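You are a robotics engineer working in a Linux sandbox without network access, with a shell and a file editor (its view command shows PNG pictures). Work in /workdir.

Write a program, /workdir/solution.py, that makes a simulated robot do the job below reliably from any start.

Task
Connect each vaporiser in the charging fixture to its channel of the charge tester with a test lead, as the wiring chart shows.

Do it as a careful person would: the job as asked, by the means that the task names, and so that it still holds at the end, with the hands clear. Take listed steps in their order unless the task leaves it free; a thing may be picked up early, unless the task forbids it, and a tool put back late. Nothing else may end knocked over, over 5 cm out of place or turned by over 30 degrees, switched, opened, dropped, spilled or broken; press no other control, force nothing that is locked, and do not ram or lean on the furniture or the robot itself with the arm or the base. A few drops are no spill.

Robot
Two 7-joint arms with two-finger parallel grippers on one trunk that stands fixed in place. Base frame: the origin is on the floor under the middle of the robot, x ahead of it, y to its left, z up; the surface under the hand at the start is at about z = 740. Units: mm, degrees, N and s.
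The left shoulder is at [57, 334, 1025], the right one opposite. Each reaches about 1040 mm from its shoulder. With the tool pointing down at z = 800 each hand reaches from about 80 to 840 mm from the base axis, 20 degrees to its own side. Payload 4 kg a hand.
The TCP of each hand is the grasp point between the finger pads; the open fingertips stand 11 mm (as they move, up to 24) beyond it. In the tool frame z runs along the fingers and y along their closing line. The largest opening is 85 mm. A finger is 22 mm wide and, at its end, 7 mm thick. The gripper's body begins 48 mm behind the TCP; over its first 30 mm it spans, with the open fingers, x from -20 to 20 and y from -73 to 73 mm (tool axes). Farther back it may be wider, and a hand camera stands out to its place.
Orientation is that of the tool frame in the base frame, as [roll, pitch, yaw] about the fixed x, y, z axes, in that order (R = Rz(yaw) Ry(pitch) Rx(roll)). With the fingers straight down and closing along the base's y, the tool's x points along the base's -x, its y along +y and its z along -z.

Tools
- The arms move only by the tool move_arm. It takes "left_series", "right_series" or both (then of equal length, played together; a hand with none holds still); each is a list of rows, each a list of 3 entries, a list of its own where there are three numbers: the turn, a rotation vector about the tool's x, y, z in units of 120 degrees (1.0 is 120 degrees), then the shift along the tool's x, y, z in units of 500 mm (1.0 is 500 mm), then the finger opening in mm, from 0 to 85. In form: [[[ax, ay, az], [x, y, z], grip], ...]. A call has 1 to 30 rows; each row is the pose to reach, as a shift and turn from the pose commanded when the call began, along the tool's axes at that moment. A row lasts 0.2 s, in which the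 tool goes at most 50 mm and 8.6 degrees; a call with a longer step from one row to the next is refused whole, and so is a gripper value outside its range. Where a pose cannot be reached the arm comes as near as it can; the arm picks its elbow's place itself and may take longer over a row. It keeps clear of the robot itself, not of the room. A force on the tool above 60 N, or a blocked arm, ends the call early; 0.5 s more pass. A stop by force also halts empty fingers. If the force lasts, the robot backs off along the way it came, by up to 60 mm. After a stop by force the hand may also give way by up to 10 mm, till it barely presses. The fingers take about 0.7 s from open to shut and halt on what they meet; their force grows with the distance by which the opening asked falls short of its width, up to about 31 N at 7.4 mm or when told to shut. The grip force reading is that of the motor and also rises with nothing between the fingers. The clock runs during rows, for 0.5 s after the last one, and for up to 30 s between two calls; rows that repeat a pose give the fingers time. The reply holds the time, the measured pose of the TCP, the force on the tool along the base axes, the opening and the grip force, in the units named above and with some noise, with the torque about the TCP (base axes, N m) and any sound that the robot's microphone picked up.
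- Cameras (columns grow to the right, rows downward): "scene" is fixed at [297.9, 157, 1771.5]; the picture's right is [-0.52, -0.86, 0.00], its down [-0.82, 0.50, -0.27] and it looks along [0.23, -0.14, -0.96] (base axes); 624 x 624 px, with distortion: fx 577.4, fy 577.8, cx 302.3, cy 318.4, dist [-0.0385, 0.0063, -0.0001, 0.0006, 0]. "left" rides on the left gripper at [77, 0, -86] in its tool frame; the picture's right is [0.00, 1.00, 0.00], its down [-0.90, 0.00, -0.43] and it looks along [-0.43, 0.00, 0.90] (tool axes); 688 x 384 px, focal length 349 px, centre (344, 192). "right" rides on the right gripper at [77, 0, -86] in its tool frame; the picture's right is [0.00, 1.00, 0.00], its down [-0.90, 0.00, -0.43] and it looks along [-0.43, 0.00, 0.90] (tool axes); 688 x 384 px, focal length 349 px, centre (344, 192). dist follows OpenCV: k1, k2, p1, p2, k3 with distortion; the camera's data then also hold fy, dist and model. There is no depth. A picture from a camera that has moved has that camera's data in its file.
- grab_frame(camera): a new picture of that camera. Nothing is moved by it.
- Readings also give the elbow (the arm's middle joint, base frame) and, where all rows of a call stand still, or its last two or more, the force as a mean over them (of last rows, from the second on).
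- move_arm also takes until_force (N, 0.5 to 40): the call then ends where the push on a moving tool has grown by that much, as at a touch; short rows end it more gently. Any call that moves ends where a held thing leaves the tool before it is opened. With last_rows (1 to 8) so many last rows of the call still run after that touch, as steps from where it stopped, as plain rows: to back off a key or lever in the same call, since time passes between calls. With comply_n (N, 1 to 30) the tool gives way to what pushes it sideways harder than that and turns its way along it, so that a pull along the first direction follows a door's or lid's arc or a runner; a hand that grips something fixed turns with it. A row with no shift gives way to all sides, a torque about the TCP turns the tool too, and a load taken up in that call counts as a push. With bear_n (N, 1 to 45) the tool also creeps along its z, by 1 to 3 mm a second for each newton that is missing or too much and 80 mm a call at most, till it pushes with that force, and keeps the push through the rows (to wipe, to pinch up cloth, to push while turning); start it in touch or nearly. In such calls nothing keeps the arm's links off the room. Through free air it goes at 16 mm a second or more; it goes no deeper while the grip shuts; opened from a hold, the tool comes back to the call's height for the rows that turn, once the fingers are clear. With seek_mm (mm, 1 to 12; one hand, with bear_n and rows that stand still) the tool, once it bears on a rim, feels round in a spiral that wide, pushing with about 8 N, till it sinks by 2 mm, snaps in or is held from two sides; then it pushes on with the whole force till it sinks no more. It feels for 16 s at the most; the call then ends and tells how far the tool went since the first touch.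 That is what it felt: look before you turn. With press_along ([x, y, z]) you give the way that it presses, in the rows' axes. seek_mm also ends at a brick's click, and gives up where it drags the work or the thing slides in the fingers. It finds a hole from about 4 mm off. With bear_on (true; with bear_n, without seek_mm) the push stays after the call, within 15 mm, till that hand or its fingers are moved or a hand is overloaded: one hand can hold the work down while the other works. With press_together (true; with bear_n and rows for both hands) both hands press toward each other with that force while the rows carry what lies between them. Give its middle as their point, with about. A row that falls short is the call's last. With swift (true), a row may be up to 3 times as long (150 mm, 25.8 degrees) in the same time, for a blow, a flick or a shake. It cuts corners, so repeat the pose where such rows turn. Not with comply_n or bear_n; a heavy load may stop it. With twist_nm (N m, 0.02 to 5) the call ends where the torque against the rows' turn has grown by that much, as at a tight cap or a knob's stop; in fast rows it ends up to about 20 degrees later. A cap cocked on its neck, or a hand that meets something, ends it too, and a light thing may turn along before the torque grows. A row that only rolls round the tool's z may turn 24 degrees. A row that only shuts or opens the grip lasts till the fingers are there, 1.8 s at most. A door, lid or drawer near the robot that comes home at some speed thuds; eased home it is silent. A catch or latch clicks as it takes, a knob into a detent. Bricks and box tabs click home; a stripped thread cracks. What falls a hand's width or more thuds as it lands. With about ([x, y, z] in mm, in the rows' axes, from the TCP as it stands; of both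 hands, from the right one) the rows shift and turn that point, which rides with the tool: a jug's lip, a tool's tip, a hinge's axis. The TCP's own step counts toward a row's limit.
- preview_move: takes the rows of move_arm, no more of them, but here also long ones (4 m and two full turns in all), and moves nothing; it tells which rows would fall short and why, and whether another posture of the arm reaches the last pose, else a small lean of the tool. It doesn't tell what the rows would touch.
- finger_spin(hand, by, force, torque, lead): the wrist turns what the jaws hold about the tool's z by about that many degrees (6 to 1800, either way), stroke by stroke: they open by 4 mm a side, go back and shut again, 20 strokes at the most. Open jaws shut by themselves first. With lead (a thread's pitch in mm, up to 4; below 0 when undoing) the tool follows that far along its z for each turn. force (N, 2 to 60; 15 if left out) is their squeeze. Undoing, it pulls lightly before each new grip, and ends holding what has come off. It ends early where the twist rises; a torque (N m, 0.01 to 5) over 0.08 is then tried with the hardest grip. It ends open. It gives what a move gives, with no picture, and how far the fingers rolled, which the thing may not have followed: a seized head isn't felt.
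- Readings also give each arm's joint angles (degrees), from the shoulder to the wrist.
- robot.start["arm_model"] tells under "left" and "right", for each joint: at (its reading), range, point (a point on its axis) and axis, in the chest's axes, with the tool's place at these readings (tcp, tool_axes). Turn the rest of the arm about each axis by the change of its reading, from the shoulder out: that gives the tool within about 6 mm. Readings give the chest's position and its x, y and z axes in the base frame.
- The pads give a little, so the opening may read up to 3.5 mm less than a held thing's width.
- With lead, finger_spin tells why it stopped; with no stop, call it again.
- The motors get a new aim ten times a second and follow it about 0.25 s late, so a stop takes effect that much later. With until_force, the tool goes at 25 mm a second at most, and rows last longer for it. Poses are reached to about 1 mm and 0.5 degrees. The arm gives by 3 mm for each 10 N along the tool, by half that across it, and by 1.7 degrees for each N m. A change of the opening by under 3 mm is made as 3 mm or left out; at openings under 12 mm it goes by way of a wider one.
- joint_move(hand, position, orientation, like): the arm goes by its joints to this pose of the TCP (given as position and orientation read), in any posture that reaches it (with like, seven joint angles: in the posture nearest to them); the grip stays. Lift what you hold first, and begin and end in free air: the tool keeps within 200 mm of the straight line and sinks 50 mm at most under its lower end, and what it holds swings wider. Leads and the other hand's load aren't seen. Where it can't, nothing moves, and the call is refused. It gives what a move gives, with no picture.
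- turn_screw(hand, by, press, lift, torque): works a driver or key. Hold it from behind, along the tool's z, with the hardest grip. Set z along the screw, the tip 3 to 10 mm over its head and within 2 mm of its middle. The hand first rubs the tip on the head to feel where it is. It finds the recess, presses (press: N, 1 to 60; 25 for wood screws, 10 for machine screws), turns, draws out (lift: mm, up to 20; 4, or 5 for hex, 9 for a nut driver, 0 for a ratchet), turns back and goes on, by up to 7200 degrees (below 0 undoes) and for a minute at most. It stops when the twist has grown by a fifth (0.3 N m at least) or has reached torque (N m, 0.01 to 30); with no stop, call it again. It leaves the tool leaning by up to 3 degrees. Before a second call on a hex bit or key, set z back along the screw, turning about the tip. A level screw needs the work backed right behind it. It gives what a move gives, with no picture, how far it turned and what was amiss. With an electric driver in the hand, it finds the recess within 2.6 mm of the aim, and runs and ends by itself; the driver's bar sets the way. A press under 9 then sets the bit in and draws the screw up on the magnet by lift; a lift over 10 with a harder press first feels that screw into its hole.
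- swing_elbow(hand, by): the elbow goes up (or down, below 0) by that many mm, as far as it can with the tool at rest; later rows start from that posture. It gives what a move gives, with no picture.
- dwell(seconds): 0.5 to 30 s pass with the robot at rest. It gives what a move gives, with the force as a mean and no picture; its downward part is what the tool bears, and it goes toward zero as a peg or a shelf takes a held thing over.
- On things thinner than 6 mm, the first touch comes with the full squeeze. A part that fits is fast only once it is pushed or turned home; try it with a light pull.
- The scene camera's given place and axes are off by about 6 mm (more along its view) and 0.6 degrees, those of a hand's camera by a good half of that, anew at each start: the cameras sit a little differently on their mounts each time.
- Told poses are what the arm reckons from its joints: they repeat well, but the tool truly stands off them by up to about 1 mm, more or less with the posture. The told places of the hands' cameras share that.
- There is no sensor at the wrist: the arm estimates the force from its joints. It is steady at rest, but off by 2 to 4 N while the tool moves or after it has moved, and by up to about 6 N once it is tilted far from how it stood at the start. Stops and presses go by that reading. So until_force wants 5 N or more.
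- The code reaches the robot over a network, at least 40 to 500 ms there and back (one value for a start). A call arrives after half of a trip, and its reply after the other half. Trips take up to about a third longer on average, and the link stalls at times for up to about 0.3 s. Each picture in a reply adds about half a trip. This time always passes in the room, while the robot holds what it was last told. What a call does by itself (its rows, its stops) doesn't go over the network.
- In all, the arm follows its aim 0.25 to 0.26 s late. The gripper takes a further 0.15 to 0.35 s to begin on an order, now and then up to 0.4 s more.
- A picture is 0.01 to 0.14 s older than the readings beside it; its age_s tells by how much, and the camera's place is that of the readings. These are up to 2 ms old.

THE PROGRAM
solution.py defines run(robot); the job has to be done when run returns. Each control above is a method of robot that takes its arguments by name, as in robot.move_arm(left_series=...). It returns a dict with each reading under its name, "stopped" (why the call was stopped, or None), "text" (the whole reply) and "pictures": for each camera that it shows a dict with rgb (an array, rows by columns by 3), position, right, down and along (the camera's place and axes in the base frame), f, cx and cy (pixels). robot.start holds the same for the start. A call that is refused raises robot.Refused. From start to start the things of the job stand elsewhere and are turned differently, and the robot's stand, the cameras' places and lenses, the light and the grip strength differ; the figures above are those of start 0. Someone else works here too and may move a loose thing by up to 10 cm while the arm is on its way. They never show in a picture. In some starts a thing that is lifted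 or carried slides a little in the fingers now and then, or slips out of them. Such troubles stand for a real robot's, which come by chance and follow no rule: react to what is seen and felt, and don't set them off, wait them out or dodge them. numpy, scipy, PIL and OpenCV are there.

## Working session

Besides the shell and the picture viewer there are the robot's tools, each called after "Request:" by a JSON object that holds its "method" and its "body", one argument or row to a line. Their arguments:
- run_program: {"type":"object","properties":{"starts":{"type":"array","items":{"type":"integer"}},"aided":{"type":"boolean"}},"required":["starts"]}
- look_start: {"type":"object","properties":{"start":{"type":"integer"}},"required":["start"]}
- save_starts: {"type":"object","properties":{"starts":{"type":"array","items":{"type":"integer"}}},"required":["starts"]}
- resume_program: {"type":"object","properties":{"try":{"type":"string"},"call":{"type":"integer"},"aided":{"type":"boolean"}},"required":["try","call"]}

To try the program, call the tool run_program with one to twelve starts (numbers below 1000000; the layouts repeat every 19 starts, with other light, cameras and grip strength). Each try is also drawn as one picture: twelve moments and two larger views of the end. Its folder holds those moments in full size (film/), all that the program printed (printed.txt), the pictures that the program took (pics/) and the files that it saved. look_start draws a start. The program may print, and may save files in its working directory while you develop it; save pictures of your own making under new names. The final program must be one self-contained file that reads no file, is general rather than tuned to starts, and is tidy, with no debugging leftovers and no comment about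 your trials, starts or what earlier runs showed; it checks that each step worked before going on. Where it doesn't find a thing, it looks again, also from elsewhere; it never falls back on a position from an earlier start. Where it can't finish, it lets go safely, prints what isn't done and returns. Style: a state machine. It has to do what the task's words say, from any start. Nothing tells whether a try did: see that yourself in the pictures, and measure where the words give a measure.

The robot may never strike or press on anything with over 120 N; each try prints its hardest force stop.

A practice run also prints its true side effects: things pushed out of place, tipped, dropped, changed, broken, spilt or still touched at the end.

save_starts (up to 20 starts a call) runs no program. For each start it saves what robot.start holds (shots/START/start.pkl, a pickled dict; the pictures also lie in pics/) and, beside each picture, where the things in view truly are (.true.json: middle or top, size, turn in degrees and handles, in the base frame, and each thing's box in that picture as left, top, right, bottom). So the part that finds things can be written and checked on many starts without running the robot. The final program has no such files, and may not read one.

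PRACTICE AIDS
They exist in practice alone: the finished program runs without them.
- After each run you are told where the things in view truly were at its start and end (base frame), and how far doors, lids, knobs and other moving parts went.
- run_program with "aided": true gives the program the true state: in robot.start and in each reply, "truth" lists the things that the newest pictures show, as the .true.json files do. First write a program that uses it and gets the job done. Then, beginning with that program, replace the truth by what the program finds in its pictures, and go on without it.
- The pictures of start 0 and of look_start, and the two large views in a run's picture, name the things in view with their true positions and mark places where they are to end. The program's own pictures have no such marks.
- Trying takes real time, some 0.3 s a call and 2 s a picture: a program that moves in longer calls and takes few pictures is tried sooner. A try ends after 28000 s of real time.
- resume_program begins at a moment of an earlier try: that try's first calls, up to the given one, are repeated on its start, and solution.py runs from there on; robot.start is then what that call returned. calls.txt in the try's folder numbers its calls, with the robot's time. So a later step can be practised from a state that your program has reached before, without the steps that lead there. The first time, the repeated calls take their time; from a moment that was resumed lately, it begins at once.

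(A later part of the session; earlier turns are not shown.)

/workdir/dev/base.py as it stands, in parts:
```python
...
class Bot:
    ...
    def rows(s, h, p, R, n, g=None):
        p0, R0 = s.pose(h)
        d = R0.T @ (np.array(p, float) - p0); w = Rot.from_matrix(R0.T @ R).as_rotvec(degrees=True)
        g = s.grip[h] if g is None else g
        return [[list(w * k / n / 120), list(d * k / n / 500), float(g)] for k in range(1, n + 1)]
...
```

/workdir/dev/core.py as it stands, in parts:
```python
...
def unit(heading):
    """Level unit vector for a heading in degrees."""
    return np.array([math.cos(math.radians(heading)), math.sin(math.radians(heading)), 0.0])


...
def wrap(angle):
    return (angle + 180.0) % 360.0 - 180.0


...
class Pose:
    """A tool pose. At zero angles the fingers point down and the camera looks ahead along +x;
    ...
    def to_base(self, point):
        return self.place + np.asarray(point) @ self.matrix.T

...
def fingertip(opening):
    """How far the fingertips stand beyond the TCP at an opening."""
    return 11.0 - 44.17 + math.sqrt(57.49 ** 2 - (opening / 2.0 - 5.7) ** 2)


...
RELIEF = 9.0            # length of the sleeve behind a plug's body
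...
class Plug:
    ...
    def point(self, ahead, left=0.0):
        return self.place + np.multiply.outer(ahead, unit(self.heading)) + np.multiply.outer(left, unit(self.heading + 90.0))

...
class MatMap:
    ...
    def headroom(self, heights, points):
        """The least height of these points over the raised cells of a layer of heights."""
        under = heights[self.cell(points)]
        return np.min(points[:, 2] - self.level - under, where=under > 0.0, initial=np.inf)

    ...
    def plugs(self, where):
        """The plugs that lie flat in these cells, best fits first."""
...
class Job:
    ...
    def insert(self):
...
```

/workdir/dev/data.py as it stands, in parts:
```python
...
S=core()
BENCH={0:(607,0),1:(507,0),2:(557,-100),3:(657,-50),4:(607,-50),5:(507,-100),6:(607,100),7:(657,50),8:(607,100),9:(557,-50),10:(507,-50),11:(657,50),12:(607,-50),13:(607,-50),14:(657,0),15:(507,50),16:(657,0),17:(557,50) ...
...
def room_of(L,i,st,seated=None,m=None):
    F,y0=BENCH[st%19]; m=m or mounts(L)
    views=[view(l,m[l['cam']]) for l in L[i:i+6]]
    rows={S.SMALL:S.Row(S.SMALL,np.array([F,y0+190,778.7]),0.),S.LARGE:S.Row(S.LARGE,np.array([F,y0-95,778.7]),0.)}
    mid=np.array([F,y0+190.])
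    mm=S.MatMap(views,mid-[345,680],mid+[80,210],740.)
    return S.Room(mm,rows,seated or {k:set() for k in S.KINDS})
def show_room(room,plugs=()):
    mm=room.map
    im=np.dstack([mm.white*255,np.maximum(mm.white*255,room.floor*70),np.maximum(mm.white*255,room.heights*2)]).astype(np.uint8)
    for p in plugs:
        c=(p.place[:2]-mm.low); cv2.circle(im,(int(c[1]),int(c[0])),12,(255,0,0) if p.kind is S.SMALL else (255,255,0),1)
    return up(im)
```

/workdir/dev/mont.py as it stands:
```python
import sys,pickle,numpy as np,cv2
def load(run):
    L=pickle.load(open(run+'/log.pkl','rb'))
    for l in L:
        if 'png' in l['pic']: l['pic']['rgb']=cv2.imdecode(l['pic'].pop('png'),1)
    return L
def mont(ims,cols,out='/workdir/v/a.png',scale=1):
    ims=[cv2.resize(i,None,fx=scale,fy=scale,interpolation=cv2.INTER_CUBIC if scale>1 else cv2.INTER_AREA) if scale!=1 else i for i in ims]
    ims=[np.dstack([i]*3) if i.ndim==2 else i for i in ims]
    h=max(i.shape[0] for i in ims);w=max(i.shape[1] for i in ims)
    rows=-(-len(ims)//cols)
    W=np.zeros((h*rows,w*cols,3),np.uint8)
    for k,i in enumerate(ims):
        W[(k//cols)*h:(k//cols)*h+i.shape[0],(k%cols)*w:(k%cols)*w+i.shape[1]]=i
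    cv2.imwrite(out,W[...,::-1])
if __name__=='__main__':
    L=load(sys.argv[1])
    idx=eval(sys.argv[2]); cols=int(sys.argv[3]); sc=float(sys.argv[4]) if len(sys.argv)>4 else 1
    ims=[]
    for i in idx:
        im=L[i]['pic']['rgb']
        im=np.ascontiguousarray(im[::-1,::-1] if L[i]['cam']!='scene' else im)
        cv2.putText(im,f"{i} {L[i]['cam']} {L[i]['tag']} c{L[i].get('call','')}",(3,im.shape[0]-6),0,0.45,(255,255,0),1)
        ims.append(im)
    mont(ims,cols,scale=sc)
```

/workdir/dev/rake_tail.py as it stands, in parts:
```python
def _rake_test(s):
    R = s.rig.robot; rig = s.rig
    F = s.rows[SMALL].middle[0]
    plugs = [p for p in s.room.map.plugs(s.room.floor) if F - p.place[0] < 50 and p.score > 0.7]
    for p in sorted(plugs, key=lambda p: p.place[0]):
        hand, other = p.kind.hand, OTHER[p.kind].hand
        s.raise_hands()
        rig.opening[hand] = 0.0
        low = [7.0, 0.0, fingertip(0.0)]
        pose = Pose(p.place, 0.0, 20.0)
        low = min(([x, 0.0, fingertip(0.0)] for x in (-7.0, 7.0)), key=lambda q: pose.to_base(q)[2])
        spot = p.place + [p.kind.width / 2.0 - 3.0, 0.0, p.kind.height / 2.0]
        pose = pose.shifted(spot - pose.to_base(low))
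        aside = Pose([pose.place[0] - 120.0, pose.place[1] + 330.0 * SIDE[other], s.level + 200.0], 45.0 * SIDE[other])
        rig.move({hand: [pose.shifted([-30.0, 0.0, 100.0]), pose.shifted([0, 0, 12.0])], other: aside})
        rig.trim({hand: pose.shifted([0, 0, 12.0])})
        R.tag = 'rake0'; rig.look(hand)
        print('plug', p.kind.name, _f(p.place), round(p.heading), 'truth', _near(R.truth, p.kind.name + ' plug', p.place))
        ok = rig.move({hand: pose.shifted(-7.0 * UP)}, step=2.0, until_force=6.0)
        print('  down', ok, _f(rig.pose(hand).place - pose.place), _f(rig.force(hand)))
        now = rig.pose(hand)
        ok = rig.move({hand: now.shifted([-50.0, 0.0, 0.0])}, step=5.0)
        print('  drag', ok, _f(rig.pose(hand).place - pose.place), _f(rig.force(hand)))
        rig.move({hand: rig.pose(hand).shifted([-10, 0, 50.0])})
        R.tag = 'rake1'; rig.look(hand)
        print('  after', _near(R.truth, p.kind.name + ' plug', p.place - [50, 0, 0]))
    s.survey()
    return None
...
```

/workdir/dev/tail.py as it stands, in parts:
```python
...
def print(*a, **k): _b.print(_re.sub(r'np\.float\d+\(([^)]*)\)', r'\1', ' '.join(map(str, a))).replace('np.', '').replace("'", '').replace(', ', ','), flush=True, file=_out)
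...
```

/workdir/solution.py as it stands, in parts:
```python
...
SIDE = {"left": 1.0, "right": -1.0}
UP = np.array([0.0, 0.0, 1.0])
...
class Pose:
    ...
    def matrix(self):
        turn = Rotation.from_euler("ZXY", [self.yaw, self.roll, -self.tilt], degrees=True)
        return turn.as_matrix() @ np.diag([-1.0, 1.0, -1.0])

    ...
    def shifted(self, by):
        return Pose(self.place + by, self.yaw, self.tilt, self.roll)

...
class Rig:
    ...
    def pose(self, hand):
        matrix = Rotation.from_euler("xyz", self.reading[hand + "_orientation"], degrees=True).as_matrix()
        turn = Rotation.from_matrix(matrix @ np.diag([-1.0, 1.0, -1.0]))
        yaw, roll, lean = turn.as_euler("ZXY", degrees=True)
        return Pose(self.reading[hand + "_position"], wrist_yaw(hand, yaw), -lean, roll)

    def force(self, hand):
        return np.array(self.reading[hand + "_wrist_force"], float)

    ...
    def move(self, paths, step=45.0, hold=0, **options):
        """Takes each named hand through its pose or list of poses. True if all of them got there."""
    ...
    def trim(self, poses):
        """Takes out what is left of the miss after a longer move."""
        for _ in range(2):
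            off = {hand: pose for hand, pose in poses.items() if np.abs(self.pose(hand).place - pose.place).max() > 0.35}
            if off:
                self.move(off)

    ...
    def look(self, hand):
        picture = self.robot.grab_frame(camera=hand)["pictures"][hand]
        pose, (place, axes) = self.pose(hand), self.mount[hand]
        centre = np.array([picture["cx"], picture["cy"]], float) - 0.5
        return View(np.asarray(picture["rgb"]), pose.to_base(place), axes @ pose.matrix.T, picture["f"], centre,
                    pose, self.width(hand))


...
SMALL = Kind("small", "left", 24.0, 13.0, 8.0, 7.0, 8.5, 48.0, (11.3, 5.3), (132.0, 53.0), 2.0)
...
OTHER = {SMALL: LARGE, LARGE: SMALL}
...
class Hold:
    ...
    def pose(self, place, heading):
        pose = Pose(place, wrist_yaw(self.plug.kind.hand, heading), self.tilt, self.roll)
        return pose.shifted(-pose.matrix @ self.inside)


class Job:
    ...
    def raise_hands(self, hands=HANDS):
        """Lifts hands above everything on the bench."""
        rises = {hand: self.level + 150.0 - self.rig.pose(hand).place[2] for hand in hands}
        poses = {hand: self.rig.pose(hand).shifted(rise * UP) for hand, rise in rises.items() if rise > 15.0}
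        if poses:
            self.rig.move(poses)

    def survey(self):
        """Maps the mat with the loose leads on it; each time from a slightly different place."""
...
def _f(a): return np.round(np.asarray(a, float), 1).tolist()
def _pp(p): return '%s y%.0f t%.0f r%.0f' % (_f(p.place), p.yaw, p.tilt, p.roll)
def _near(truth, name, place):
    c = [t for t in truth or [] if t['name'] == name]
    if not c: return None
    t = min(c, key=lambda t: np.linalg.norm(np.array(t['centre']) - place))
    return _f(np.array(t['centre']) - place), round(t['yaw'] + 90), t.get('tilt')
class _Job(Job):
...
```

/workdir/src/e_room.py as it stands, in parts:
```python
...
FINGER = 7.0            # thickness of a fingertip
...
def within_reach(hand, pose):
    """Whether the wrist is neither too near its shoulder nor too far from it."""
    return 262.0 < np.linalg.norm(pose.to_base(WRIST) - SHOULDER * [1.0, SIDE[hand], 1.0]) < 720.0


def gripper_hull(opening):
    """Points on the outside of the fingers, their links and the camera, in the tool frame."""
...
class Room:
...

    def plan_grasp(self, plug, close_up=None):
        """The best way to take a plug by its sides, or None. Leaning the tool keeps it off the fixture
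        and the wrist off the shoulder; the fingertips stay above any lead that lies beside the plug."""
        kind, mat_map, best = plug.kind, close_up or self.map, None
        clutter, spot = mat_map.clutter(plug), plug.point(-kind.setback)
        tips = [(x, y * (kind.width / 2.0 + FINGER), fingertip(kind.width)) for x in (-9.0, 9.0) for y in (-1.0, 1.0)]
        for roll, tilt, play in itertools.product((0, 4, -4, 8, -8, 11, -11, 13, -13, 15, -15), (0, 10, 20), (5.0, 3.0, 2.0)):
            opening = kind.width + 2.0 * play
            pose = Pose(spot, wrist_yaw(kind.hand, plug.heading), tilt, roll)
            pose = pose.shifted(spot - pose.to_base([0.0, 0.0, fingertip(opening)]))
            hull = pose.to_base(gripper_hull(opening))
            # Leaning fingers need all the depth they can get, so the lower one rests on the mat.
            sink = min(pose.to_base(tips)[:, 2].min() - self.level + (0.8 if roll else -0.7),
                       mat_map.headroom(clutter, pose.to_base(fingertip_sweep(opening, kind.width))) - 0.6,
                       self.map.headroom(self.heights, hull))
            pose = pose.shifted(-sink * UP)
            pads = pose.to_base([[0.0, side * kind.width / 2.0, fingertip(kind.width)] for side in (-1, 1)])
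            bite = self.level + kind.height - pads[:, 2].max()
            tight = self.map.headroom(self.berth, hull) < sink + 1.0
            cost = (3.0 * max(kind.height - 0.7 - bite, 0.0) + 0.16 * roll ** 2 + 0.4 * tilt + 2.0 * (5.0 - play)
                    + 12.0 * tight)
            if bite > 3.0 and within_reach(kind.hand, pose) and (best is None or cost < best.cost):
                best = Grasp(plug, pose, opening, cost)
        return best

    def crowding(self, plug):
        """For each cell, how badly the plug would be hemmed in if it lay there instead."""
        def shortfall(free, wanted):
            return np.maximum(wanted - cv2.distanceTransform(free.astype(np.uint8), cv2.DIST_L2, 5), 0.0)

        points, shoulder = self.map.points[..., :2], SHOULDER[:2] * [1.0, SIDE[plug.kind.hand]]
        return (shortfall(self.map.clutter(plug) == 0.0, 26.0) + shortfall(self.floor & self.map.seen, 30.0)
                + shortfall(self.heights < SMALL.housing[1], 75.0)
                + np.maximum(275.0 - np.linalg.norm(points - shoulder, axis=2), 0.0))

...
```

Request:
{"method": "run_program", "body": {
  "starts": [7,14,4],
  "aided": true
}}

```text
start 7: the program ran to its end; ended at 84 s after 71 calls; force stops 2, the hardest at 80 N; side effects: none; picture: runs/018_start7/film.png
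truly, at the start (base frame, mm): test lead middle [481.0, 17.0, 742.0]; small plug middle [520.0, 240.0, 744.0], turned -2.0 degrees; large plug middle [447.0, -211.0, 744.0], turned 170.0 degrees; test lead middle [503.0, -4.0, 743.0]; small plug middle [445.0, 217.0, 744.0], turned 16.0 degrees; large plug middle [562.0, -227.0, 744.0], turned -167.0 degrees; test lead middle [627.0, -18.0, 743.0]; small plug middle [646.0, 209.0, 746.0], turned -6.0 degrees; large plug middle [617.0, -249.0, 744.0], turned 177.0 degrees; test lead middle [537.0, 89.0, 743.0]; small plug middle [557.0, 316.0, 744.0], turned -5.0 degrees; large plug middle [517.0, -141.0, 745.0], turned 174.0 degrees; test lead middle [643.0, 47.0, 743.0]; small plug middle [632.0, 275.0, 744.0], turned 3.0 degrees; large plug middle [654.0, -183.0, 744.0], turned -177.0 degrees; pink vaporiser middle [642.0, -315.0, 795.0], turned -96.0 degrees
truly, at the end (base frame, mm): test lead middle [481.0, 17.0, 742.0]; small plug middle [520.0, 240.0, 744.0], turned -2.0 degrees; large plug middle [447.0, -211.0, 744.0], turned 170.0 degrees; test lead middle [503.0, -4.0, 743.0]; small plug middle [445.0, 217.0, 744.0], turned 16.0 degrees; large plug middle [562.0, -227.0, 744.0], turned -167.0 degrees; test lead middle [627.0, -18.0, 743.0]; small plug middle [646.0, 209.0, 746.0], turned -6.0 degrees; large plug middle [617.0, -249.0, 744.0], turned 177.0 degrees; test lead middle [537.0, 89.0, 743.0]; small plug middle [557.0, 316.0, 744.0], turned -5.0 degrees; large plug middle [517.0, -141.0, 745.0], turned 174.0 degrees; test lead middle [643.0, 47.0, 743.0]; small plug middle [632.0, 275.0, 744.0], turned 4.0 degrees; large plug middle [654.0, -183.0, 744.0], turned -177.0 degrees; pink vaporiser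 middle [642.0, -315.0, 795.0], turned -96.0 degrees

start 14: the program ran to its end; ended at 82 s after 64 calls; force stops 0; side effects: none; picture: runs/018_start14/film.png
truly, at the start (base frame, mm): test lead middle [432.0, -43.0, 743.0]; small plug middle [389.0, 181.0, 744.0], turned 11.0 degrees; large plug middle [472.0, -269.0, 744.0], turned -170.0 degrees; test lead middle [424.0, 46.0, 742.0]; small plug middle [461.0, 271.0, 744.0], turned -9.0 degrees; large plug middle [387.0, -182.0, 744.0], turned 171.0 degrees; test lead middle [585.0, -14.0, 742.0]; small plug middle [613.0, 213.0, 744.0], turned -7.0 degrees; large plug middle [559.0, -243.0, 744.0], turned 173.0 degrees; test lead middle [534.0, 39.0, 742.0]; small plug middle [551.0, 267.0, 744.0], turned -4.0 degrees; large plug middle [517.0, -192.0, 744.0], turned 176.0 degrees; test lead middle [626.0, 65.0, 742.0]; small plug middle [629.0, 294.0, 744.0], turned -1.0 degrees; large plug middle [620.0, -165.0, 744.0], turned 179.0 degrees; pink vaporiser middle [642.0, -365.0, 795.0], turned -96.0 degrees
truly, at the end (base frame, mm): test lead middle [432.0, -43.0, 743.0]; large plug middle [472.0, -269.0, 744.0], turned -170.0 degrees; test lead middle [424.0, 46.0, 742.0]; small plug middle [461.0, 271.0, 744.0], turned -9.0 degrees; large plug middle [387.0, -182.0, 744.0], turned 171.0 degrees; test lead middle [585.0, -13.0, 742.0]; small plug middle [613.0, 214.0, 744.0], turned -7.0 degrees; large plug middle [559.0, -243.0, 744.0], turned 173.0 degrees; test lead middle [534.0, 39.0, 742.0]; small plug middle [551.0, 267.0, 744.0], turned -4.0 degrees; large plug middle [517.0, -192.0, 744.0], turned 176.0 degrees; test lead middle [626.0, 65.0, 742.0];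 small plug middle [629.0, 294.0, 744.0], turned -1.0 degrees; large plug middle [620.0, -165.0, 744.0], turned 179.0 degrees; pink vaporiser middle [642.0, -365.0, 795.0], turned -96.0 degrees; orange vaporiser middle [642.0, -435.0, 795.0], turned -91.0 degrees

start 4: the program ran to its end; ended at 94 s after 70 calls; force stops 0; side effects: none; picture: runs/018_start4/film.png
truly, at the start (base frame, mm): test lead middle [352.0, -7.0, 742.0]; small plug middle [343.0, 221.0, 744.0], turned 2.0 degrees; large plug middle [361.0, -238.0, 744.0], turned -178.0 degrees; test lead middle [397.0, -16.0, 742.0]; small plug middle [392.0, 213.0, 744.0], turned 2.0 degrees; large plug middle [404.0, -247.0, 744.0], turned -179.0 degrees; test lead middle [443.0, 17.0, 742.0]; small plug middle [433.0, 245.0, 744.0], turned 3.0 degrees; large plug middle [456.0, -214.0, 744.0], turned -177.0 degrees; test lead middle [590.0, -98.0, 742.0]; small plug middle [583.0, 130.0, 746.0], turned 7.0 degrees; large plug middle [592.0, -329.0, 744.0], turned -177.0 degrees; test lead middle [572.0, -23.0, 742.0]; small plug middle [571.0, 205.0, 744.0], turned 1.0 degrees; large plug middle [570.0, -253.0, 744.0], turned 179.0 degrees; folded work shirt middle [616.0, 508.0, 769.0], turned -89.0 degrees
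truly, at the end (base frame, mm): test lead middle [352.0, -7.0, 742.0]; small plug middle [343.0, 221.0, 744.0], turned 2.0 degrees; large plug middle [361.0, -238.0, 744.0], turned -178.0 degrees; test lead middle [397.0, -16.0, 742.0]; small plug middle [392.0, 213.0, 744.0], turned 2.0 degrees; large plug middle [404.0, -247.0, 744.0], turned -179.0 degrees; test lead middle [443.0, 17.0, 742.0]; small plug middle [433.0, 245.0, 744.0], turned 3.0 degrees; large plug middle [456.0, -214.0, 744.0], turned -177.0 degrees; test lead middle [588.0, -98.0, 743.0]; small plug middle [571.0, 130.0, 746.0], turned 11.0 degrees; large plug middle [592.0, -328.0, 744.0], turned -177.0 degrees; test lead middle [572.0, -23.0, 742.0]; small plug middle [571.0, 205.0, 744.0], turned 1.0 degrees; large plug middle [570.0, -253.0, 744.0], turned 179.0 degrees; pink vaporiser middle [592.0, -415.0, 795.0], turned -96.0 degrees
```

```bash
cd /workdir && cat runs/018_*/log.txt | cut -c1-200
```

```text
[15] 19s find_sockets -> read_wiring [([657.6,189.9,778.8],0.0),([656.4,-94.8,778.8],-0.1)]
plug small [613.5,213.6,744.1] 82 truth ([-0.5,-0.6,-0.1],83,90)
  down False [-0.0,-0.9,1.3] [-0.5,-1.0,-0.6]
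  drag True [-50.5,0.5,-0.1] [-1.0,-1.2,-1.7]
  after ([49.5,0.4,-0.1],83,90)
plug large [620.7,-164.5,744.6] 269 truth ([-0.7,-0.5,-0.6],269,90)
  down False [-0.6,-0.4,1.2] [0.1,-1.7,2.0]
  drag True [-50.3,-0.4,1.7] [2.4,-2.0,0.1]
  after ([49.3,-0.5,-0.6],269,90)
plug small [629.0,295.0,744.1] 88 truth ([0.0,-1.0,-0.1],89,90)
  down False [-0.4,-0.4,1.1] [-1.8,-0.8,-0.1]
  drag True [-50.2,-0.1,1.6] [-0.8,-1.8,-0.6]
  after ([-28.0,-28.0,-0.1],86,90)
[64] 82s _rake_test -> None 
real 85
[15] 18s find_sockets -> read_wiring [([605.2,139.1,778.4],0.2),([605.7,-145.2,778.8],0.1)]
plug large [570.7,-251.3,744.4] 270 truth ([-0.7,-1.7,-0.4],269,90)
  down False [0.0,0.4,1.1] [1.8,0.2,1.9]
  drag True [-49.9,-0.3,1.8] [0.8,0.0,0.8]
  after ([49.3,-1.7,-0.4],269,90)
plug small [572.0,203.7,743.9] 92 truth ([-1.0,1.3,0.1],91,90)
  down False [0.2,-0.3,0.6] [0.1,1.9,-1.0]
  drag True [-50.1,-0.3,0.9] [-0.8,2.6,-1.4]
  after ([49.0,1.3,0.1],92,90)
plug small [584.1,128.7,743.9] 98 truth ([-1.1,1.3,2.1],97,90)
  down False [1.4,-0.4,1.5] [0.2,1.5,-1.8]
  drag True [-49.9,0.2,1.4] [-0.2,1.9,-2.8]
  after ([36.9,1.3,2.1],101,89)
plug large [591.7,-326.8,744.4] 274 truth ([0.3,-1.2,-0.4],-87,90)
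  down False [-0.9,-0.5,0.8] [1.0,0.4,2.9]
  drag True [-50.7,-0.4,1.1] [1.3,0.6,1.1]
  after ([50.3,-1.2,-0.4],-87,90)
[70] 93s _rake_test -> None 
real 106
[15] 17s find_sockets -> read_wiring [([656.7,240.4,778.7],0.0),([656.7,-45.1,778.2],-0.1)]
plug large [616.7,-249.0,744.3] 268 truth ([0.3,-0.0,-0.3],267,90)
  down False [-0.2,0.6,1.1] [-0.4,-1.5,1.5]
  drag True [-50.5,0.2,1.1] [-0.1,-1.3,0.3]
  after ([-4.7,22.0,-0.3],-77,90)
plug small [632.0,275.3,743.8] 94 truth ([0.0,-0.3,0.2],93,90)
  down False [-0.3,-1.0,1.7] [1.5,-1.2,1.2]
  drag True [-50.4,-0.5,1.1] [1.7,-2.6,-1.9]
  after ([-25.0,40.7,0.2],85,90)
   [45] move_arm stopped: stopped in row 5 (left hand): the force on the tool passed its limit at 62 N (the readings heard: None
    SHORT {left: ([641.0,208.5,809.6] y-0 t21 r-0,[649.4,208.7,784.8] y0 t20 r0,[-1.6,45.3,-25.1,96.8,51.1,28.5,123.6])}
   [47] move_arm stopped: stopped in row 1 (left hand): the force on the tool passed its limit at 80 N (the readings heard: None
plug small [647.5,208.7,743.8] 86 truth ([-1.5,0.3,2.2],84,88)
  down False [-8.3,0.7,37.1] [-1.7,0.9,0.9]
  drag True [-57.9,-0.6,36.9] [0.9,-1.0,-0.7]
  after ([48.5,0.3,2.2],84,88)
plug large [651.7,-181.2,744.3] 274 truth ([2.3,-1.8,-0.3],-87,90)
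  down False [-2.9,1.4,11.8] [-3.1,-1.2,2.3]
  drag True [-52.0,1.6,12.5] [0.4,-2.0,1.6]
  after ([52.3,-1.8,-0.3],-87,90)
[71] 84s _rake_test -> None 
real 87
```

```bash
cd /workdir && python3 - <<'E'
p='dev/rake_tail.py'; s=open(p).read()
s=s.replace("if F - p.place[0] < 50 and","if 22 < F - p.place[0] < 50 and")
s=s.replace("ok = rig.move({hand: pose.shifted(-7.0 * UP)}, step=2.0, until_force=6.0)","rig.move({hand: pose.shifted(1.5 * UP)}, step=4.0); ok = rig.move({hand: pose.shifted(-2.5 * UP)}, step=2.0, hold=1)")
s=s.replace("now = rig.pose(hand)\n        ok = rig.move({hand: now.shifted([-50.0, 0.0, 0.0])}, step=5.0)","now = rig.pose(hand)\n        ok = rig.move({hand: now.shifted([-50.0, 0.0, 0.0])}, step=5.0, bear_n=8.0, press_along=(now.matrix.T @ -UP).tolist())")
open(p,'w').write(s)
E
./build 1 9 16; cat dev/rake_tail.py >> solution.py
```

```text
(no output)
```

Request:
{"method": "run_program", "body": {
  "starts": [7,14],
  "aided": true
}}

```text
start 7: the program ran to its end; ended at 69 s after 57 calls; force stops 0; side effects: none; picture: runs/019_start7/film.png
truly, at the start (base frame, mm): test lead middle [481.0, 17.0, 742.0]; small plug middle [520.0, 240.0, 744.0], turned -2.0 degrees; large plug middle [447.0, -211.0, 744.0], turned 170.0 degrees; test lead middle [503.0, -4.0, 743.0]; small plug middle [445.0, 217.0, 744.0], turned 16.0 degrees; large plug middle [562.0, -227.0, 744.0], turned -167.0 degrees; test lead middle [627.0, -18.0, 743.0]; small plug middle [646.0, 209.0, 746.0], turned -6.0 degrees; large plug middle [617.0, -249.0, 744.0], turned 177.0 degrees; test lead middle [537.0, 89.0, 743.0]; small plug middle [557.0, 316.0, 744.0], turned -5.0 degrees; large plug middle [517.0, -141.0, 745.0], turned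 174.0 degrees; test lead middle [643.0, 47.0, 743.0]; small plug middle [632.0, 275.0, 744.0], turned 3.0 degrees; large plug middle [654.0, -183.0, 744.0], turned -177.0 degrees; pink vaporiser middle [642.0, -315.0, 795.0], turned -96.0 degrees
truly, at the end (base frame, mm): test lead middle [481.0, 17.0, 742.0]; small plug middle [520.0, 240.0, 744.0], turned -2.0 degrees; large plug middle [447.0, -211.0, 744.0], turned 170.0 degrees; test lead middle [503.0, -4.0, 743.0]; small plug middle [445.0, 217.0, 744.0], turned 16.0 degrees; large plug middle [555.0, -228.0, 744.0], turned -174.0 degrees; test lead middle [627.0, -18.0, 743.0]; small plug middle [646.0, 209.0, 746.0], turned -6.0 degrees; large plug middle [616.0, -249.0, 744.0], turned 177.0 degrees; test lead middle [537.0, 89.0, 743.0]; small plug middle [557.0, 316.0, 744.0], turned -5.0 degrees; large plug middle [517.0, -141.0, 745.0], turned 174.0 degrees; test lead middle [643.0, 47.0, 743.0]; small plug middle [631.0, 275.0, 744.0], turned 5.0 degrees; large plug middle [654.0, -183.0, 744.0], turned -177.0 degrees; pink vaporiser middle [642.0, -315.0, 795.0], turned -96.0 degrees

start 14: the program ran to its end; ended at 76 s after 64 calls; force stops 0; side effects: none; picture: runs/019_start14/film.png
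truly, at the start (base frame, mm): test lead middle [432.0, -43.0, 743.0]; small plug middle [389.0, 181.0, 744.0], turned 11.0 degrees; large plug middle [472.0, -269.0, 744.0], turned -170.0 degrees; test lead middle [424.0, 46.0, 742.0]; small plug middle [461.0, 271.0, 744.0], turned -9.0 degrees; large plug middle [387.0, -182.0, 744.0], turned 171.0 degrees; test lead middle [585.0, -14.0, 742.0]; small plug middle [613.0, 213.0, 744.0], turned -7.0 degrees; large plug middle [559.0, -243.0, 744.0], turned 173.0 degrees; test lead middle [534.0, 39.0, 742.0]; small plug middle [551.0, 267.0, 744.0], turned -4.0 degrees; large plug middle [517.0, -192.0, 744.0], turned 176.0 degrees; test lead middle [626.0, 65.0, 742.0]; small plug middle [629.0, 294.0, 744.0], turned -1.0 degrees; large plug middle [620.0, -165.0, 744.0], turned 179.0 degrees; pink vaporiser middle [642.0, -365.0, 795.0], turned -96.0 degrees
truly, at the end (base frame, mm): test lead middle [432.0, -43.0, 743.0]; small plug middle [389.0, 181.0, 744.0], turned 11.0 degrees; large plug middle [472.0, -269.0, 744.0], turned -170.0 degrees; test lead middle [424.0, 46.0, 742.0]; small plug middle [461.0, 271.0, 744.0], turned -9.0 degrees; large plug middle [387.0, -182.0, 744.0], turned 171.0 degrees; test lead middle [585.0, -13.0, 742.0]; small plug middle [613.0, 214.0, 744.0], turned -6.0 degrees; large plug middle [559.0, -243.0, 744.0], turned 173.0 degrees; test lead middle [534.0, 39.0, 742.0]; small plug middle [551.0, 267.0, 744.0], turned -4.0 degrees; large plug middle [517.0, -192.0, 744.0], turned 176.0 degrees; test lead middle [625.0, 65.0, 742.0]; small plug middle [628.0, 294.0, 744.0], turned 0.0 degrees; large plug middle [620.0, -166.0, 744.0], turned 178.0 degrees; pink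 vaporiser middle [642.0, -365.0, 795.0], turned -96.0 degrees
```

```bash
cd /workdir && cat runs/019_*/log.txt | cut -c1-200
```

```text
[15] 17s find_sockets -> read_wiring [([657.3,190.0,778.9],-0.1),([656.4,-94.6,778.8],-0.1)]
plug small [613.5,213.8,744.1] 82 truth ([-0.5,-0.8,-0.1],83,90)
  down True [0.1,-0.5,1.1] [-2.1,-2.2,4.8]
  drag True [-44.2,-0.0,-6.6] [4.8,-0.7,7.6]
  after ([49.5,0.2,-0.1],84,90)
plug large [620.8,-165.3,744.6] 270 truth ([-0.8,0.3,-0.6],269,90)
  down True [0.3,-0.1,1.1] [1.3,-3.1,9.0]
  drag True [-47.5,-0.0,-7.8] [6.8,-5.1,6.7]
  after ([49.2,-0.7,-0.6],268,90)
plug small [629.0,294.8,744.1] 89 truth ([0.0,-0.8,-0.1],89,90)
  down True [0.6,0.2,1.0] [-1.6,0.3,2.7]
  drag True [-44.5,-0.0,-6.7] [5.1,-2.3,5.9]
  after ([-28.0,-27.8,-0.1],86,90)
[64] 75s _rake_test -> None 
real 80
[15] 17s find_sockets -> read_wiring [([656.7,240.3,778.9],0.1),([656.9,-44.9,778.1],-0.0)]
plug large [616.0,-248.7,744.3] 268 truth ([1.0,-0.3,-0.3],267,90)
  down True [0.8,0.1,0.7] [-1.3,-3.0,5.2]
  drag True [-48.0,0.8,-7.8] [5.4,-1.0,5.0]
  after ([-11.0,20.7,-0.3],-84,90)
plug small [632.2,275.5,743.8] 92 truth ([-0.2,-0.5,0.2],93,90)
  down True [-0.1,-0.2,1.5] [-0.4,-1.1,6.0]
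  drag True [-45.7,-0.2,-6.3] [6.5,-0.8,5.0]
  after ([-25.2,40.5,0.2],85,90)
[57] 69s _rake_test -> None 
real 75
```

```bash
cd /workdir && python3 - <<'E'
p='src/e_room.py'; s=open(p).read()
s=s.replace('''    def plan_grasp(self, plug, close_up=None):
        """The best way to take a plug by its sides, or None. Leaning the tool keeps it off the fixture
        and the wrist off the shoulder; the fingertips stay above any lead that lies beside the plug."""
        kind, mat_map, best = plug.kind, close_up or self.map, None
        clutter, spot = mat_map.clutter(plug), plug.point(-kind.setback)
        tips = [(x, y * (kind.width / 2.0 + FINGER), fingertip(kind.width)) for x in (-9.0, 9.0) for y in (-1.0, 1.0)]
        for roll, tilt, play in itertools.product((0, 4, -4, 8, -8, 11, -11, 13, -13, 15, -15), (0, 10, 20), (5.0, 3.0, 2.0)):
            opening = kind.width + 2.0 * play
''','''    def plan_grasp(self, plug, close_up=None, to_tow=False):
        """The best way to take a plug by its sides, or None. Leaning the tool keeps it off the fixture
        and the wrist off the shoulder; the fingertips stay above any lead that lies beside the plug.
        A plug that isn't to be plugged in may be taken nearer to its nose."""
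        kind, mat_map, best = plug.kind, close_up or self.map, None
        clutter = mat_map.clutter(plug)
        tips = [(x, y * (kind.width / 2.0 + FINGER), fingertip(kind.width)) for x in (-9.0, 9.0) for y in (-1.0, 1.0)]
        holds = [(0, 0.0), (10, 0.0), (20, 0.0)] + [(0, 8.0), (-7, 8.0)] * to_tow
        for roll, (tilt, forward), play in itertools.product((0, 4, -4, 8, -8, 11, -11, 13, -13), holds, (5.0, 3.0, 2.0)):
            opening, spot = kind.width + 2.0 * play, plug.point(forward - kind.setback)
''')
s=s.replace("0.4 * tilt + 2.0 * (5.0 - play)\n                    + 12.0 * tight)","0.4 * abs(tilt) + 2.0 * (5.0 - play)\n                    + 0.5 * forward + 12.0 * tight)")
s=s.replace('''    def crowding(self, plug):''','''    def plan_rake(self, plug):
        """The pose in which shut fingertips stand on the mat just beyond a plug's cable, or None."""
        facing = wrap(plug.heading + 90.0) if abs(wrap(plug.heading + 90.0)) < 90.0 else wrap(plug.heading - 90.0)
        cable = plug.point(-plug.kind.length / 2.0 - RELIEF - 6.0)
        for beyond, tilt in itertools.product((7.0, 5.0, 3.0), (25.0, 35.0, 15.0, 45.0)):
            pose = Pose(np.r_[cable[:2], self.level] + beyond * unit(facing), facing, tilt)
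            pose = pose.shifted(-pose.matrix @ [7.0, 0.0, fingertip(0.0)])
            if abs(facing) < 35.0 and self.map.headroom(self.berth, pose.to_base(gripper_hull(0.0))) > 0.0 \\
                    and within_reach(plug.kind.hand, pose):
                return pose
        return None

    def crowding(self, plug):''')
open(p,'w').write(s)
E
cat > /tmp/p.py <<'E'
from data import *
import sys
for run in sys.argv[1:]:
    L=load(run); st=int(run.split('start')[1]); i=[i for i,l in enumerate(L) if l['tag']=='survey'][0]
    r=room_of(L,i,st); F=BENCH[st%19][0]
    for p in r.map.plugs(r.floor):
        if F-p.place[0]<50:
            g=r.plan_grasp(p); t=r.plan_grasp(p,None,True); k=r.plan_rake(p)
            f=lambda g: g and (g.pose.tilt,g.pose.roll,g.opening,round(g.cost))
            print(st,p.kind.name,p.place[:2].round(),round(F-p.place[0]),f(g),f(t),k and (k.place.round(),round(k.yaw),k.tilt))
E
./py /tmp/p.py runs/017_*; python3 -c "
import sys; sys.path.insert(0,'dev'); from data import *
p=S.Pose([0,0,0],0,25); print(p.to_base([[7,0,20],[-7,0,20]]))"
```

```text
11 large [ 641. -204.] 16 (0, 0, 27.0, 0) (0, 0, 27.0, 0) (array([ 637., -176.,  764.]), 6, 35.0)
12 small [583. 181.] 24 (0, -13, 23.0, 52) (0, -13, 23.0, 52) (array([585., 153., 765.]), -3, 25.0)
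12 large [ 563. -279.] 44 (0, 11, 23.0, 33) (-7, 0, 27.0, 10) (array([ 567., -251.,  765.]), -2, 25.0)
14 small [629. 295.] 28 (0, -13, 19.0, 40) (0, -13, 19.0, 40) (array([632., 268., 765.]), -1, 25.0)
14 small [614. 214.] 43 (0, -4, 19.0, 15) (0, -4, 19.0, 15) (array([613., 187., 765.]), -8, 25.0)
14 large [ 621. -165.] 36 None None (array([ 624., -137.,  765.]), 0, 25.0)
18 small [629. 259.] 28 None None None
3 large [ 636. -334.] 21 (0, 0, 27.0, 0) (0, 0, 27.0, 0) (array([ 638., -306.,  765.]), 3, 25.0)
3 small [617. 126.] 40 (0, -4, 17.0, 9) (0, -4, 17.0, 9) (array([621.,  99., 765.]), 2, 25.0)
4 small [572. 204.] 35 (0, -11, 23.0, 26) (0, -11, 23.0, 26) (array([576., 177., 765.]), 1, 25.0)
4 large [ 570. -252.] 37 (0, 13, 21.0, 57) (0, 13, 21.0, 57) (array([ 573., -224.,  765.]), 0, 25.0)
4 large [ 592. -327.] 15 (0, 0, 27.0, 0) (0, 0, 27.0, 0) (array([ 593., -299.,  765.]), 4, 25.0)
4 small [584. 129.] 23 None None (array([584., 102., 764.]), 8, 35.0)
6 small [563. 375.] 44 (0, -4, 23.0, 3) (0, -4, 23.0, 3) (array([567., 348., 765.]), 1, 25.0)
6 large [575. -85.] 32 None None (array([575., -56., 765.]), 6, 25.0)
6 large [ 567. -155.] 40 (0, 0, 27.0, 0) (0, 0, 27.0, 0) (array([ 565., -127.,  765.]), 12, 25.0)
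7 large [ 616. -249.] 41 (10, 0, 27.0, 9) (10, 0, 27.0, 9) (array([ 621., -221.,  765.]), -2, 25.0)
7 large [ 653. -182.] 4 None (-7, 0, 27.0, 10) None
7 small [632. 275.] 25 (0, -13, 23.0, 52) (0, -13, 23.0, 52) (array([636., 249., 765.]), 4, 25.0)
7 small [647. 209.] 10 None None None
[[  2.11   0.   -21.08]
 [ 14.8    0.   -15.17]]
```

```bash
cd /workdir && cat > dev/rake_tail.py <<'E'
def _rake_test(s):
    R = s.rig.robot; rig = s.rig
    F = s.rows[SMALL].middle[0]
    plugs = [p for p in s.room.map.plugs(s.room.floor) if 22 < F - p.place[0] < 45 and p.score > 0.7]
    for p in sorted(plugs, key=lambda p: p.place[0]):
        hand, other = p.kind.hand, OTHER[p.kind].hand
        pose = s.room.plan_rake(p)
        if pose is None: continue
        s.raise_hands()
        rig.opening[hand] = 0.0
        back = -pose.matrix[:, 2]
        aside = Pose([pose.place[0] - 120.0, pose.place[1] + 330.0 * SIDE[other], s.level + 200.0], 45.0 * SIDE[other])
        near = pose.shifted(12.0 * UP)
        rig.move({hand: [near.shifted(100.0 * back), near.shifted(20.0 * back)], other: aside})
        rig.move({hand: near}, step=5.0, until_force=8.0)
        rig.trim({hand: near})
        R.tag = 'rake0'; rig.look(hand)
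        print('plug', p.kind.name, _f(p.place), round(p.heading), _pp(pose), 'truth', _near(R.truth, p.kind.name + ' plug', p.place))
        ok = rig.move({hand: pose.shifted(-1.0 * UP)}, step=4.0)
        print('  down', ok, _f(rig.pose(hand).place - pose.place), _f(rig.force(hand)))
        R.tag = 'rake1'; rig.look(hand)
        ok = rig.move({hand: pose.shifted(-65.0 * unit(pose.yaw) - UP)}, step=5.0, until_force=15.0)
        print('  drag', ok, _f(rig.pose(hand).place - pose.place), _f(rig.force(hand)))
        R.tag = 'rake2'; rig.look(hand)
        rig.move({hand: rig.pose(hand).shifted([10, 0, 40.0])})
        R.tag = 'rake3'; rig.look(hand)
    s.survey()
    return None
_Job.choose = _rake_test
E
./build 1 9 16; cat dev/rake_tail.py >> solution.py
```

```text
(no output)
```

Request:
{"method": "run_program", "body": {
  "starts": [7,14,12],
  "aided": true
}}

```text
start 7: the program ran to its end; ended at 69 s after 61 calls; force stops 0; side effects: none; picture: runs/020_start7/film.png
truly, at the start (base frame, mm): test lead middle [481.0, 17.0, 742.0]; small plug middle [520.0, 240.0, 744.0], turned -2.0 degrees; large plug middle [447.0, -211.0, 744.0], turned 170.0 degrees; test lead middle [503.0, -4.0, 743.0]; small plug middle [445.0, 217.0, 744.0], turned 16.0 degrees; large plug middle [562.0, -227.0, 744.0], turned -167.0 degrees; test lead middle [627.0, -18.0, 743.0]; small plug middle [646.0, 209.0, 746.0], turned -6.0 degrees; large plug middle [617.0, -249.0, 744.0], turned 177.0 degrees; test lead middle [537.0, 89.0, 743.0]; small plug middle [557.0, 316.0, 744.0], turned -5.0 degrees; large plug middle [517.0, -141.0, 745.0], turned 174.0 degrees; test lead middle [643.0, 47.0, 743.0]; small plug middle [632.0, 275.0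, 744.0], turned 3.0 degrees; large plug middle [654.0, -183.0, 744.0], turned -177.0 degrees; pink vaporiser middle [642.0, -315.0, 795.0], turned -96.0 degrees
truly, at the end (base frame, mm): test lead middle [481.0, 17.0, 742.0]; small plug middle [520.0, 240.0, 744.0], turned -2.0 degrees; large plug middle [447.0, -211.0, 744.0], turned 170.0 degrees; test lead middle [501.0, -4.0, 743.0]; small plug middle [445.0, 217.0, 744.0], turned 16.0 degrees; large plug middle [536.0, -231.0, 744.0], turned 178.0 degrees; test lead middle [596.0, -21.0, 743.0]; small plug middle [639.0, 201.0, 745.0], turned -17.0 degrees; large plug middle [553.0, -247.0, 744.0], turned 178.0 degrees; test lead middle [537.0, 88.0, 743.0]; small plug middle [557.0, 316.0, 744.0], turned -5.0 degrees; large plug middle [517.0, -141.0, 745.0], turned 174.0 degrees; test lead middle [629.0, 54.0, 742.0]; small plug middle [566.0, 271.0, 744.0], turned 13.0 degrees; large plug middle [654.0, -175.0, 744.0], turned -176.0 degrees; pink vaporiser middle [642.0, -315.0, 795.0], turned -96.0 degrees

start 14: the program ran to its end; ended at 81 s after 70 calls; force stops 0; side effects: none; picture: runs/020_start14/film.png
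truly, at the start (base frame, mm): test lead middle [432.0, -43.0, 743.0]; small plug middle [389.0, 181.0, 744.0], turned 11.0 degrees; large plug middle [472.0, -269.0, 744.0], turned -170.0 degrees; test lead middle [424.0, 46.0, 742.0]; small plug middle [461.0, 271.0, 744.0], turned -9.0 degrees; large plug middle [387.0, -182.0, 744.0], turned 171.0 degrees; test lead middle [585.0, -14.0, 742.0]; small plug middle [613.0, 213.0, 744.0], turned -7.0 degrees; large plug middle [559.0, -243.0, 744.0], turned 173.0 degrees; test lead middle [534.0, 39.0, 742.0]; small plug middle [551.0, 267.0, 744.0], turned -4.0 degrees; large plug middle [517.0, -192.0, 744.0], turned 176.0 degrees; test lead middle [626.0, 65.0, 742.0]; small plug middle [629.0, 294.0, 744.0], turned -1.0 degrees; large plug middle [620.0, -165.0, 744.0], turned 179.0 degrees; pink vaporiser middle [642.0, -365.0, 795.0], turned -96.0 degrees
truly, at the end (base frame, mm): test lead middle [432.0, -43.0, 743.0]; small plug middle [389.0, 181.0, 744.0], turned 11.0 degrees; large plug middle [472.0, -269.0, 744.0], turned -170.0 degrees; test lead middle [424.0, 46.0, 742.0]; small plug middle [461.0, 271.0, 744.0], turned -9.0 degrees; large plug middle [387.0, -182.0, 744.0], turned 171.0 degrees; test lead middle [554.0, -7.0, 742.0]; small plug middle [551.0, 221.0, 744.0], turned -5.0 degrees; large plug middle [557.0, -237.0, 744.0], turned -176.0 degrees; test lead middle [531.0, 39.0, 742.0]; small plug middle [546.0, 267.0, 744.0], turned -5.0 degrees; large plug middle [517.0, -192.0, 744.0], turned 176.0 degrees; test lead middle [581.0, 64.0, 742.0]; small plug middle [559.0, 288.0, 744.0], turned 11.0 degrees; large plug middle [561.0, -164.0, 744.0], turned -177.0 degrees; pink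 vaporiser middle [642.0, -365.0, 795.0], turned -96.0 degrees

start 12: the program ran to its end; ended at 84 s after 63 calls; force stops 0; side effects: none; picture: runs/020_start12/film.png
truly, at the start (base frame, mm): test lead middle [400.0, -73.0, 742.0]; small plug middle [378.0, 154.0, 744.0], turned 5.0 degrees; large plug middle [422.0, -303.0, 744.0], turned -175.0 degrees; test lead middle [520.0, -120.0, 742.0]; small plug middle [519.0, 109.0, 744.0], turned 1.0 degrees; large plug middle [524.0, -350.0, 744.0], turned -179.0 degrees; test lead middle [413.0, 14.0, 742.0]; small plug middle [381.0, 241.0, 744.0], turned 10.0 degrees; large plug middle [445.0, -215.0, 744.0], turned -172.0 degrees; test lead middle [484.0, -26.0, 742.0]; small plug middle [479.0, 203.0, 744.0], turned 1.0 degrees; large plug middle [489.0, -257.0, 744.0], turned -179.0 degrees; test lead middle [573.0, -48.0, 742.0]; small plug middle [583.0, 181.0, 744.0], turned -3.0 degrees; large plug middle [562.0, -278.0, 744.0], turned 177.0 degrees; pink vaporiser middle [592.0, -415.0, 795.0], turned -96.0 degrees
truly, at the end (base frame, mm): test lead middle [400.0, -73.0, 742.0]; small plug middle [378.0, 154.0, 744.0], turned 5.0 degrees; large plug middle [422.0, -303.0, 744.0], turned -175.0 degrees; test lead middle [508.0, -120.0, 742.0]; small plug middle [519.0, 109.0, 744.0], turned 0.0 degrees; large plug middle [518.0, -346.0, 744.0], turned -158.0 degrees; test lead middle [413.0, 14.0, 742.0]; small plug middle [381.0, 241.0, 744.0], turned 10.0 degrees; large plug middle [445.0, -215.0, 744.0], turned -172.0 degrees; test lead middle [482.0, -26.0, 742.0]; large plug middle [479.0, -257.0, 744.0], turned 177.0 degrees; test lead middle [526.0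, -47.0, 742.0]; large plug middle [506.0, -276.0, 744.0], turned -176.0 degrees; pink vaporiser middle [592.0, -415.0, 795.0], turned -96.0 degrees; orange vaporiser middle [592.0, -485.0, 795.0], turned -91.0 degrees; orange vaporiser middle [592.0, -555.0, 795.0], turned -90.0 degrees
```

```bash
cd /workdir && cat runs/020_*/log.txt | cut -c1-200; cat > /tmp/r2.py <<'E'
from data import *
import sys
ims=[]
for run in sys.argv[1:]:
    L=load(run); st=int(run.split('start')[1]); I=[i for i,l in enumerate(L) if l['tag']=='survey'][:1]+[len(L)-6]
    for i in I:
        r=room_of(L,i,st); P=r.map.plugs(r.floor); ims.append(show_room(r,P))
mont(ims,2,scale=0.75)
E
./py /tmp/r2.py runs/020_*
```

```text
[15] 21s find_sockets -> read_wiring [([606.8,140.1,778.6],0.1),([608.1,-144.3,778.9],-0.1)]
plug large [562.5,-278.3,744.6] 268 [566.9,-250.4,764.8] y-2 t25 r0 truth ([-0.5,0.3,-0.6],267,90)
  down True [-0.1,0.5,2.1] [-1.2,0.7,4.9]
  drag True [-57.8,3.4,1.7] [8.9,-1.2,9.1]
plug small [582.5,180.5,744.1] 87 [584.3,153.3,764.8] y-3 t25 r0 truth ([0.5,-7.5,-0.1],86,90)
  down True [1.2,-1.1,2.3] [-2.5,3.2,6.6]
  drag True [-61.4,3.3,1.6] [4.6,3.1,11.2]
[63] 83s _rake_test -> None 
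real 86
[15] 17s find_sockets -> read_wiring [([657.4,190.0,778.9],-0.1),([656.2,-94.7,778.7],-0.1)]
plug small [613.4,213.6,744.1] 82 [613.0,186.4,764.8] y-8 t25 r0 truth ([-0.4,-0.6,-0.1],83,90)
  down True [1.0,0.0,2.1] [0.2,-1.4,2.2]
  drag True [-59.5,7.2,1.9] [5.7,-2.0,6.3]
plug large [621.2,-164.0,744.6] 270 [624.6,-136.0,764.8] y-0 t25 r0 truth ([-1.2,-1.0,-0.6],269,90)
  down True [0.1,-0.6,1.5] [0.3,-3.7,5.6]
  drag True [-60.2,0.9,1.3] [7.9,-2.9,7.6]
plug small [629.0,295.0,744.1] 90 [632.0,268.0,764.8] y-0 t25 r0 truth ([1.0,-7.0,-0.1],88,90)
  down True [1.2,-0.5,2.4] [-1.7,-0.3,6.3]
  drag True [-62.3,0.2,1.6] [3.2,-2.0,10.0]
[70] 81s _rake_test -> None 
real 95
[15] 17s find_sockets -> read_wiring [([656.7,240.4,778.7],0.1),([656.8,-45.0,778.3],0.0)]
plug large [615.8,-248.7,744.3] 268 [620.0,-220.8,764.5] y-2 t25 r0 truth ([1.2,-0.3,-0.3],267,90)
  down True [0.6,0.1,2.1] [0.3,-1.5,6.0]
  drag True [-59.6,3.2,2.2] [7.5,-1.1,7.9]
plug small [632.0,275.7,743.8] 93 [636.6,248.9,764.5] y3 t25 r0 truth ([-0.0,-0.7,0.2],93,90)
  down True [0.3,0.4,2.1] [-3.7,-0.7,5.9]
  drag True [-59.8,-3.8,1.9] [7.3,-0.8,5.4]
[61] 69s _rake_test -> None 
real 81
```

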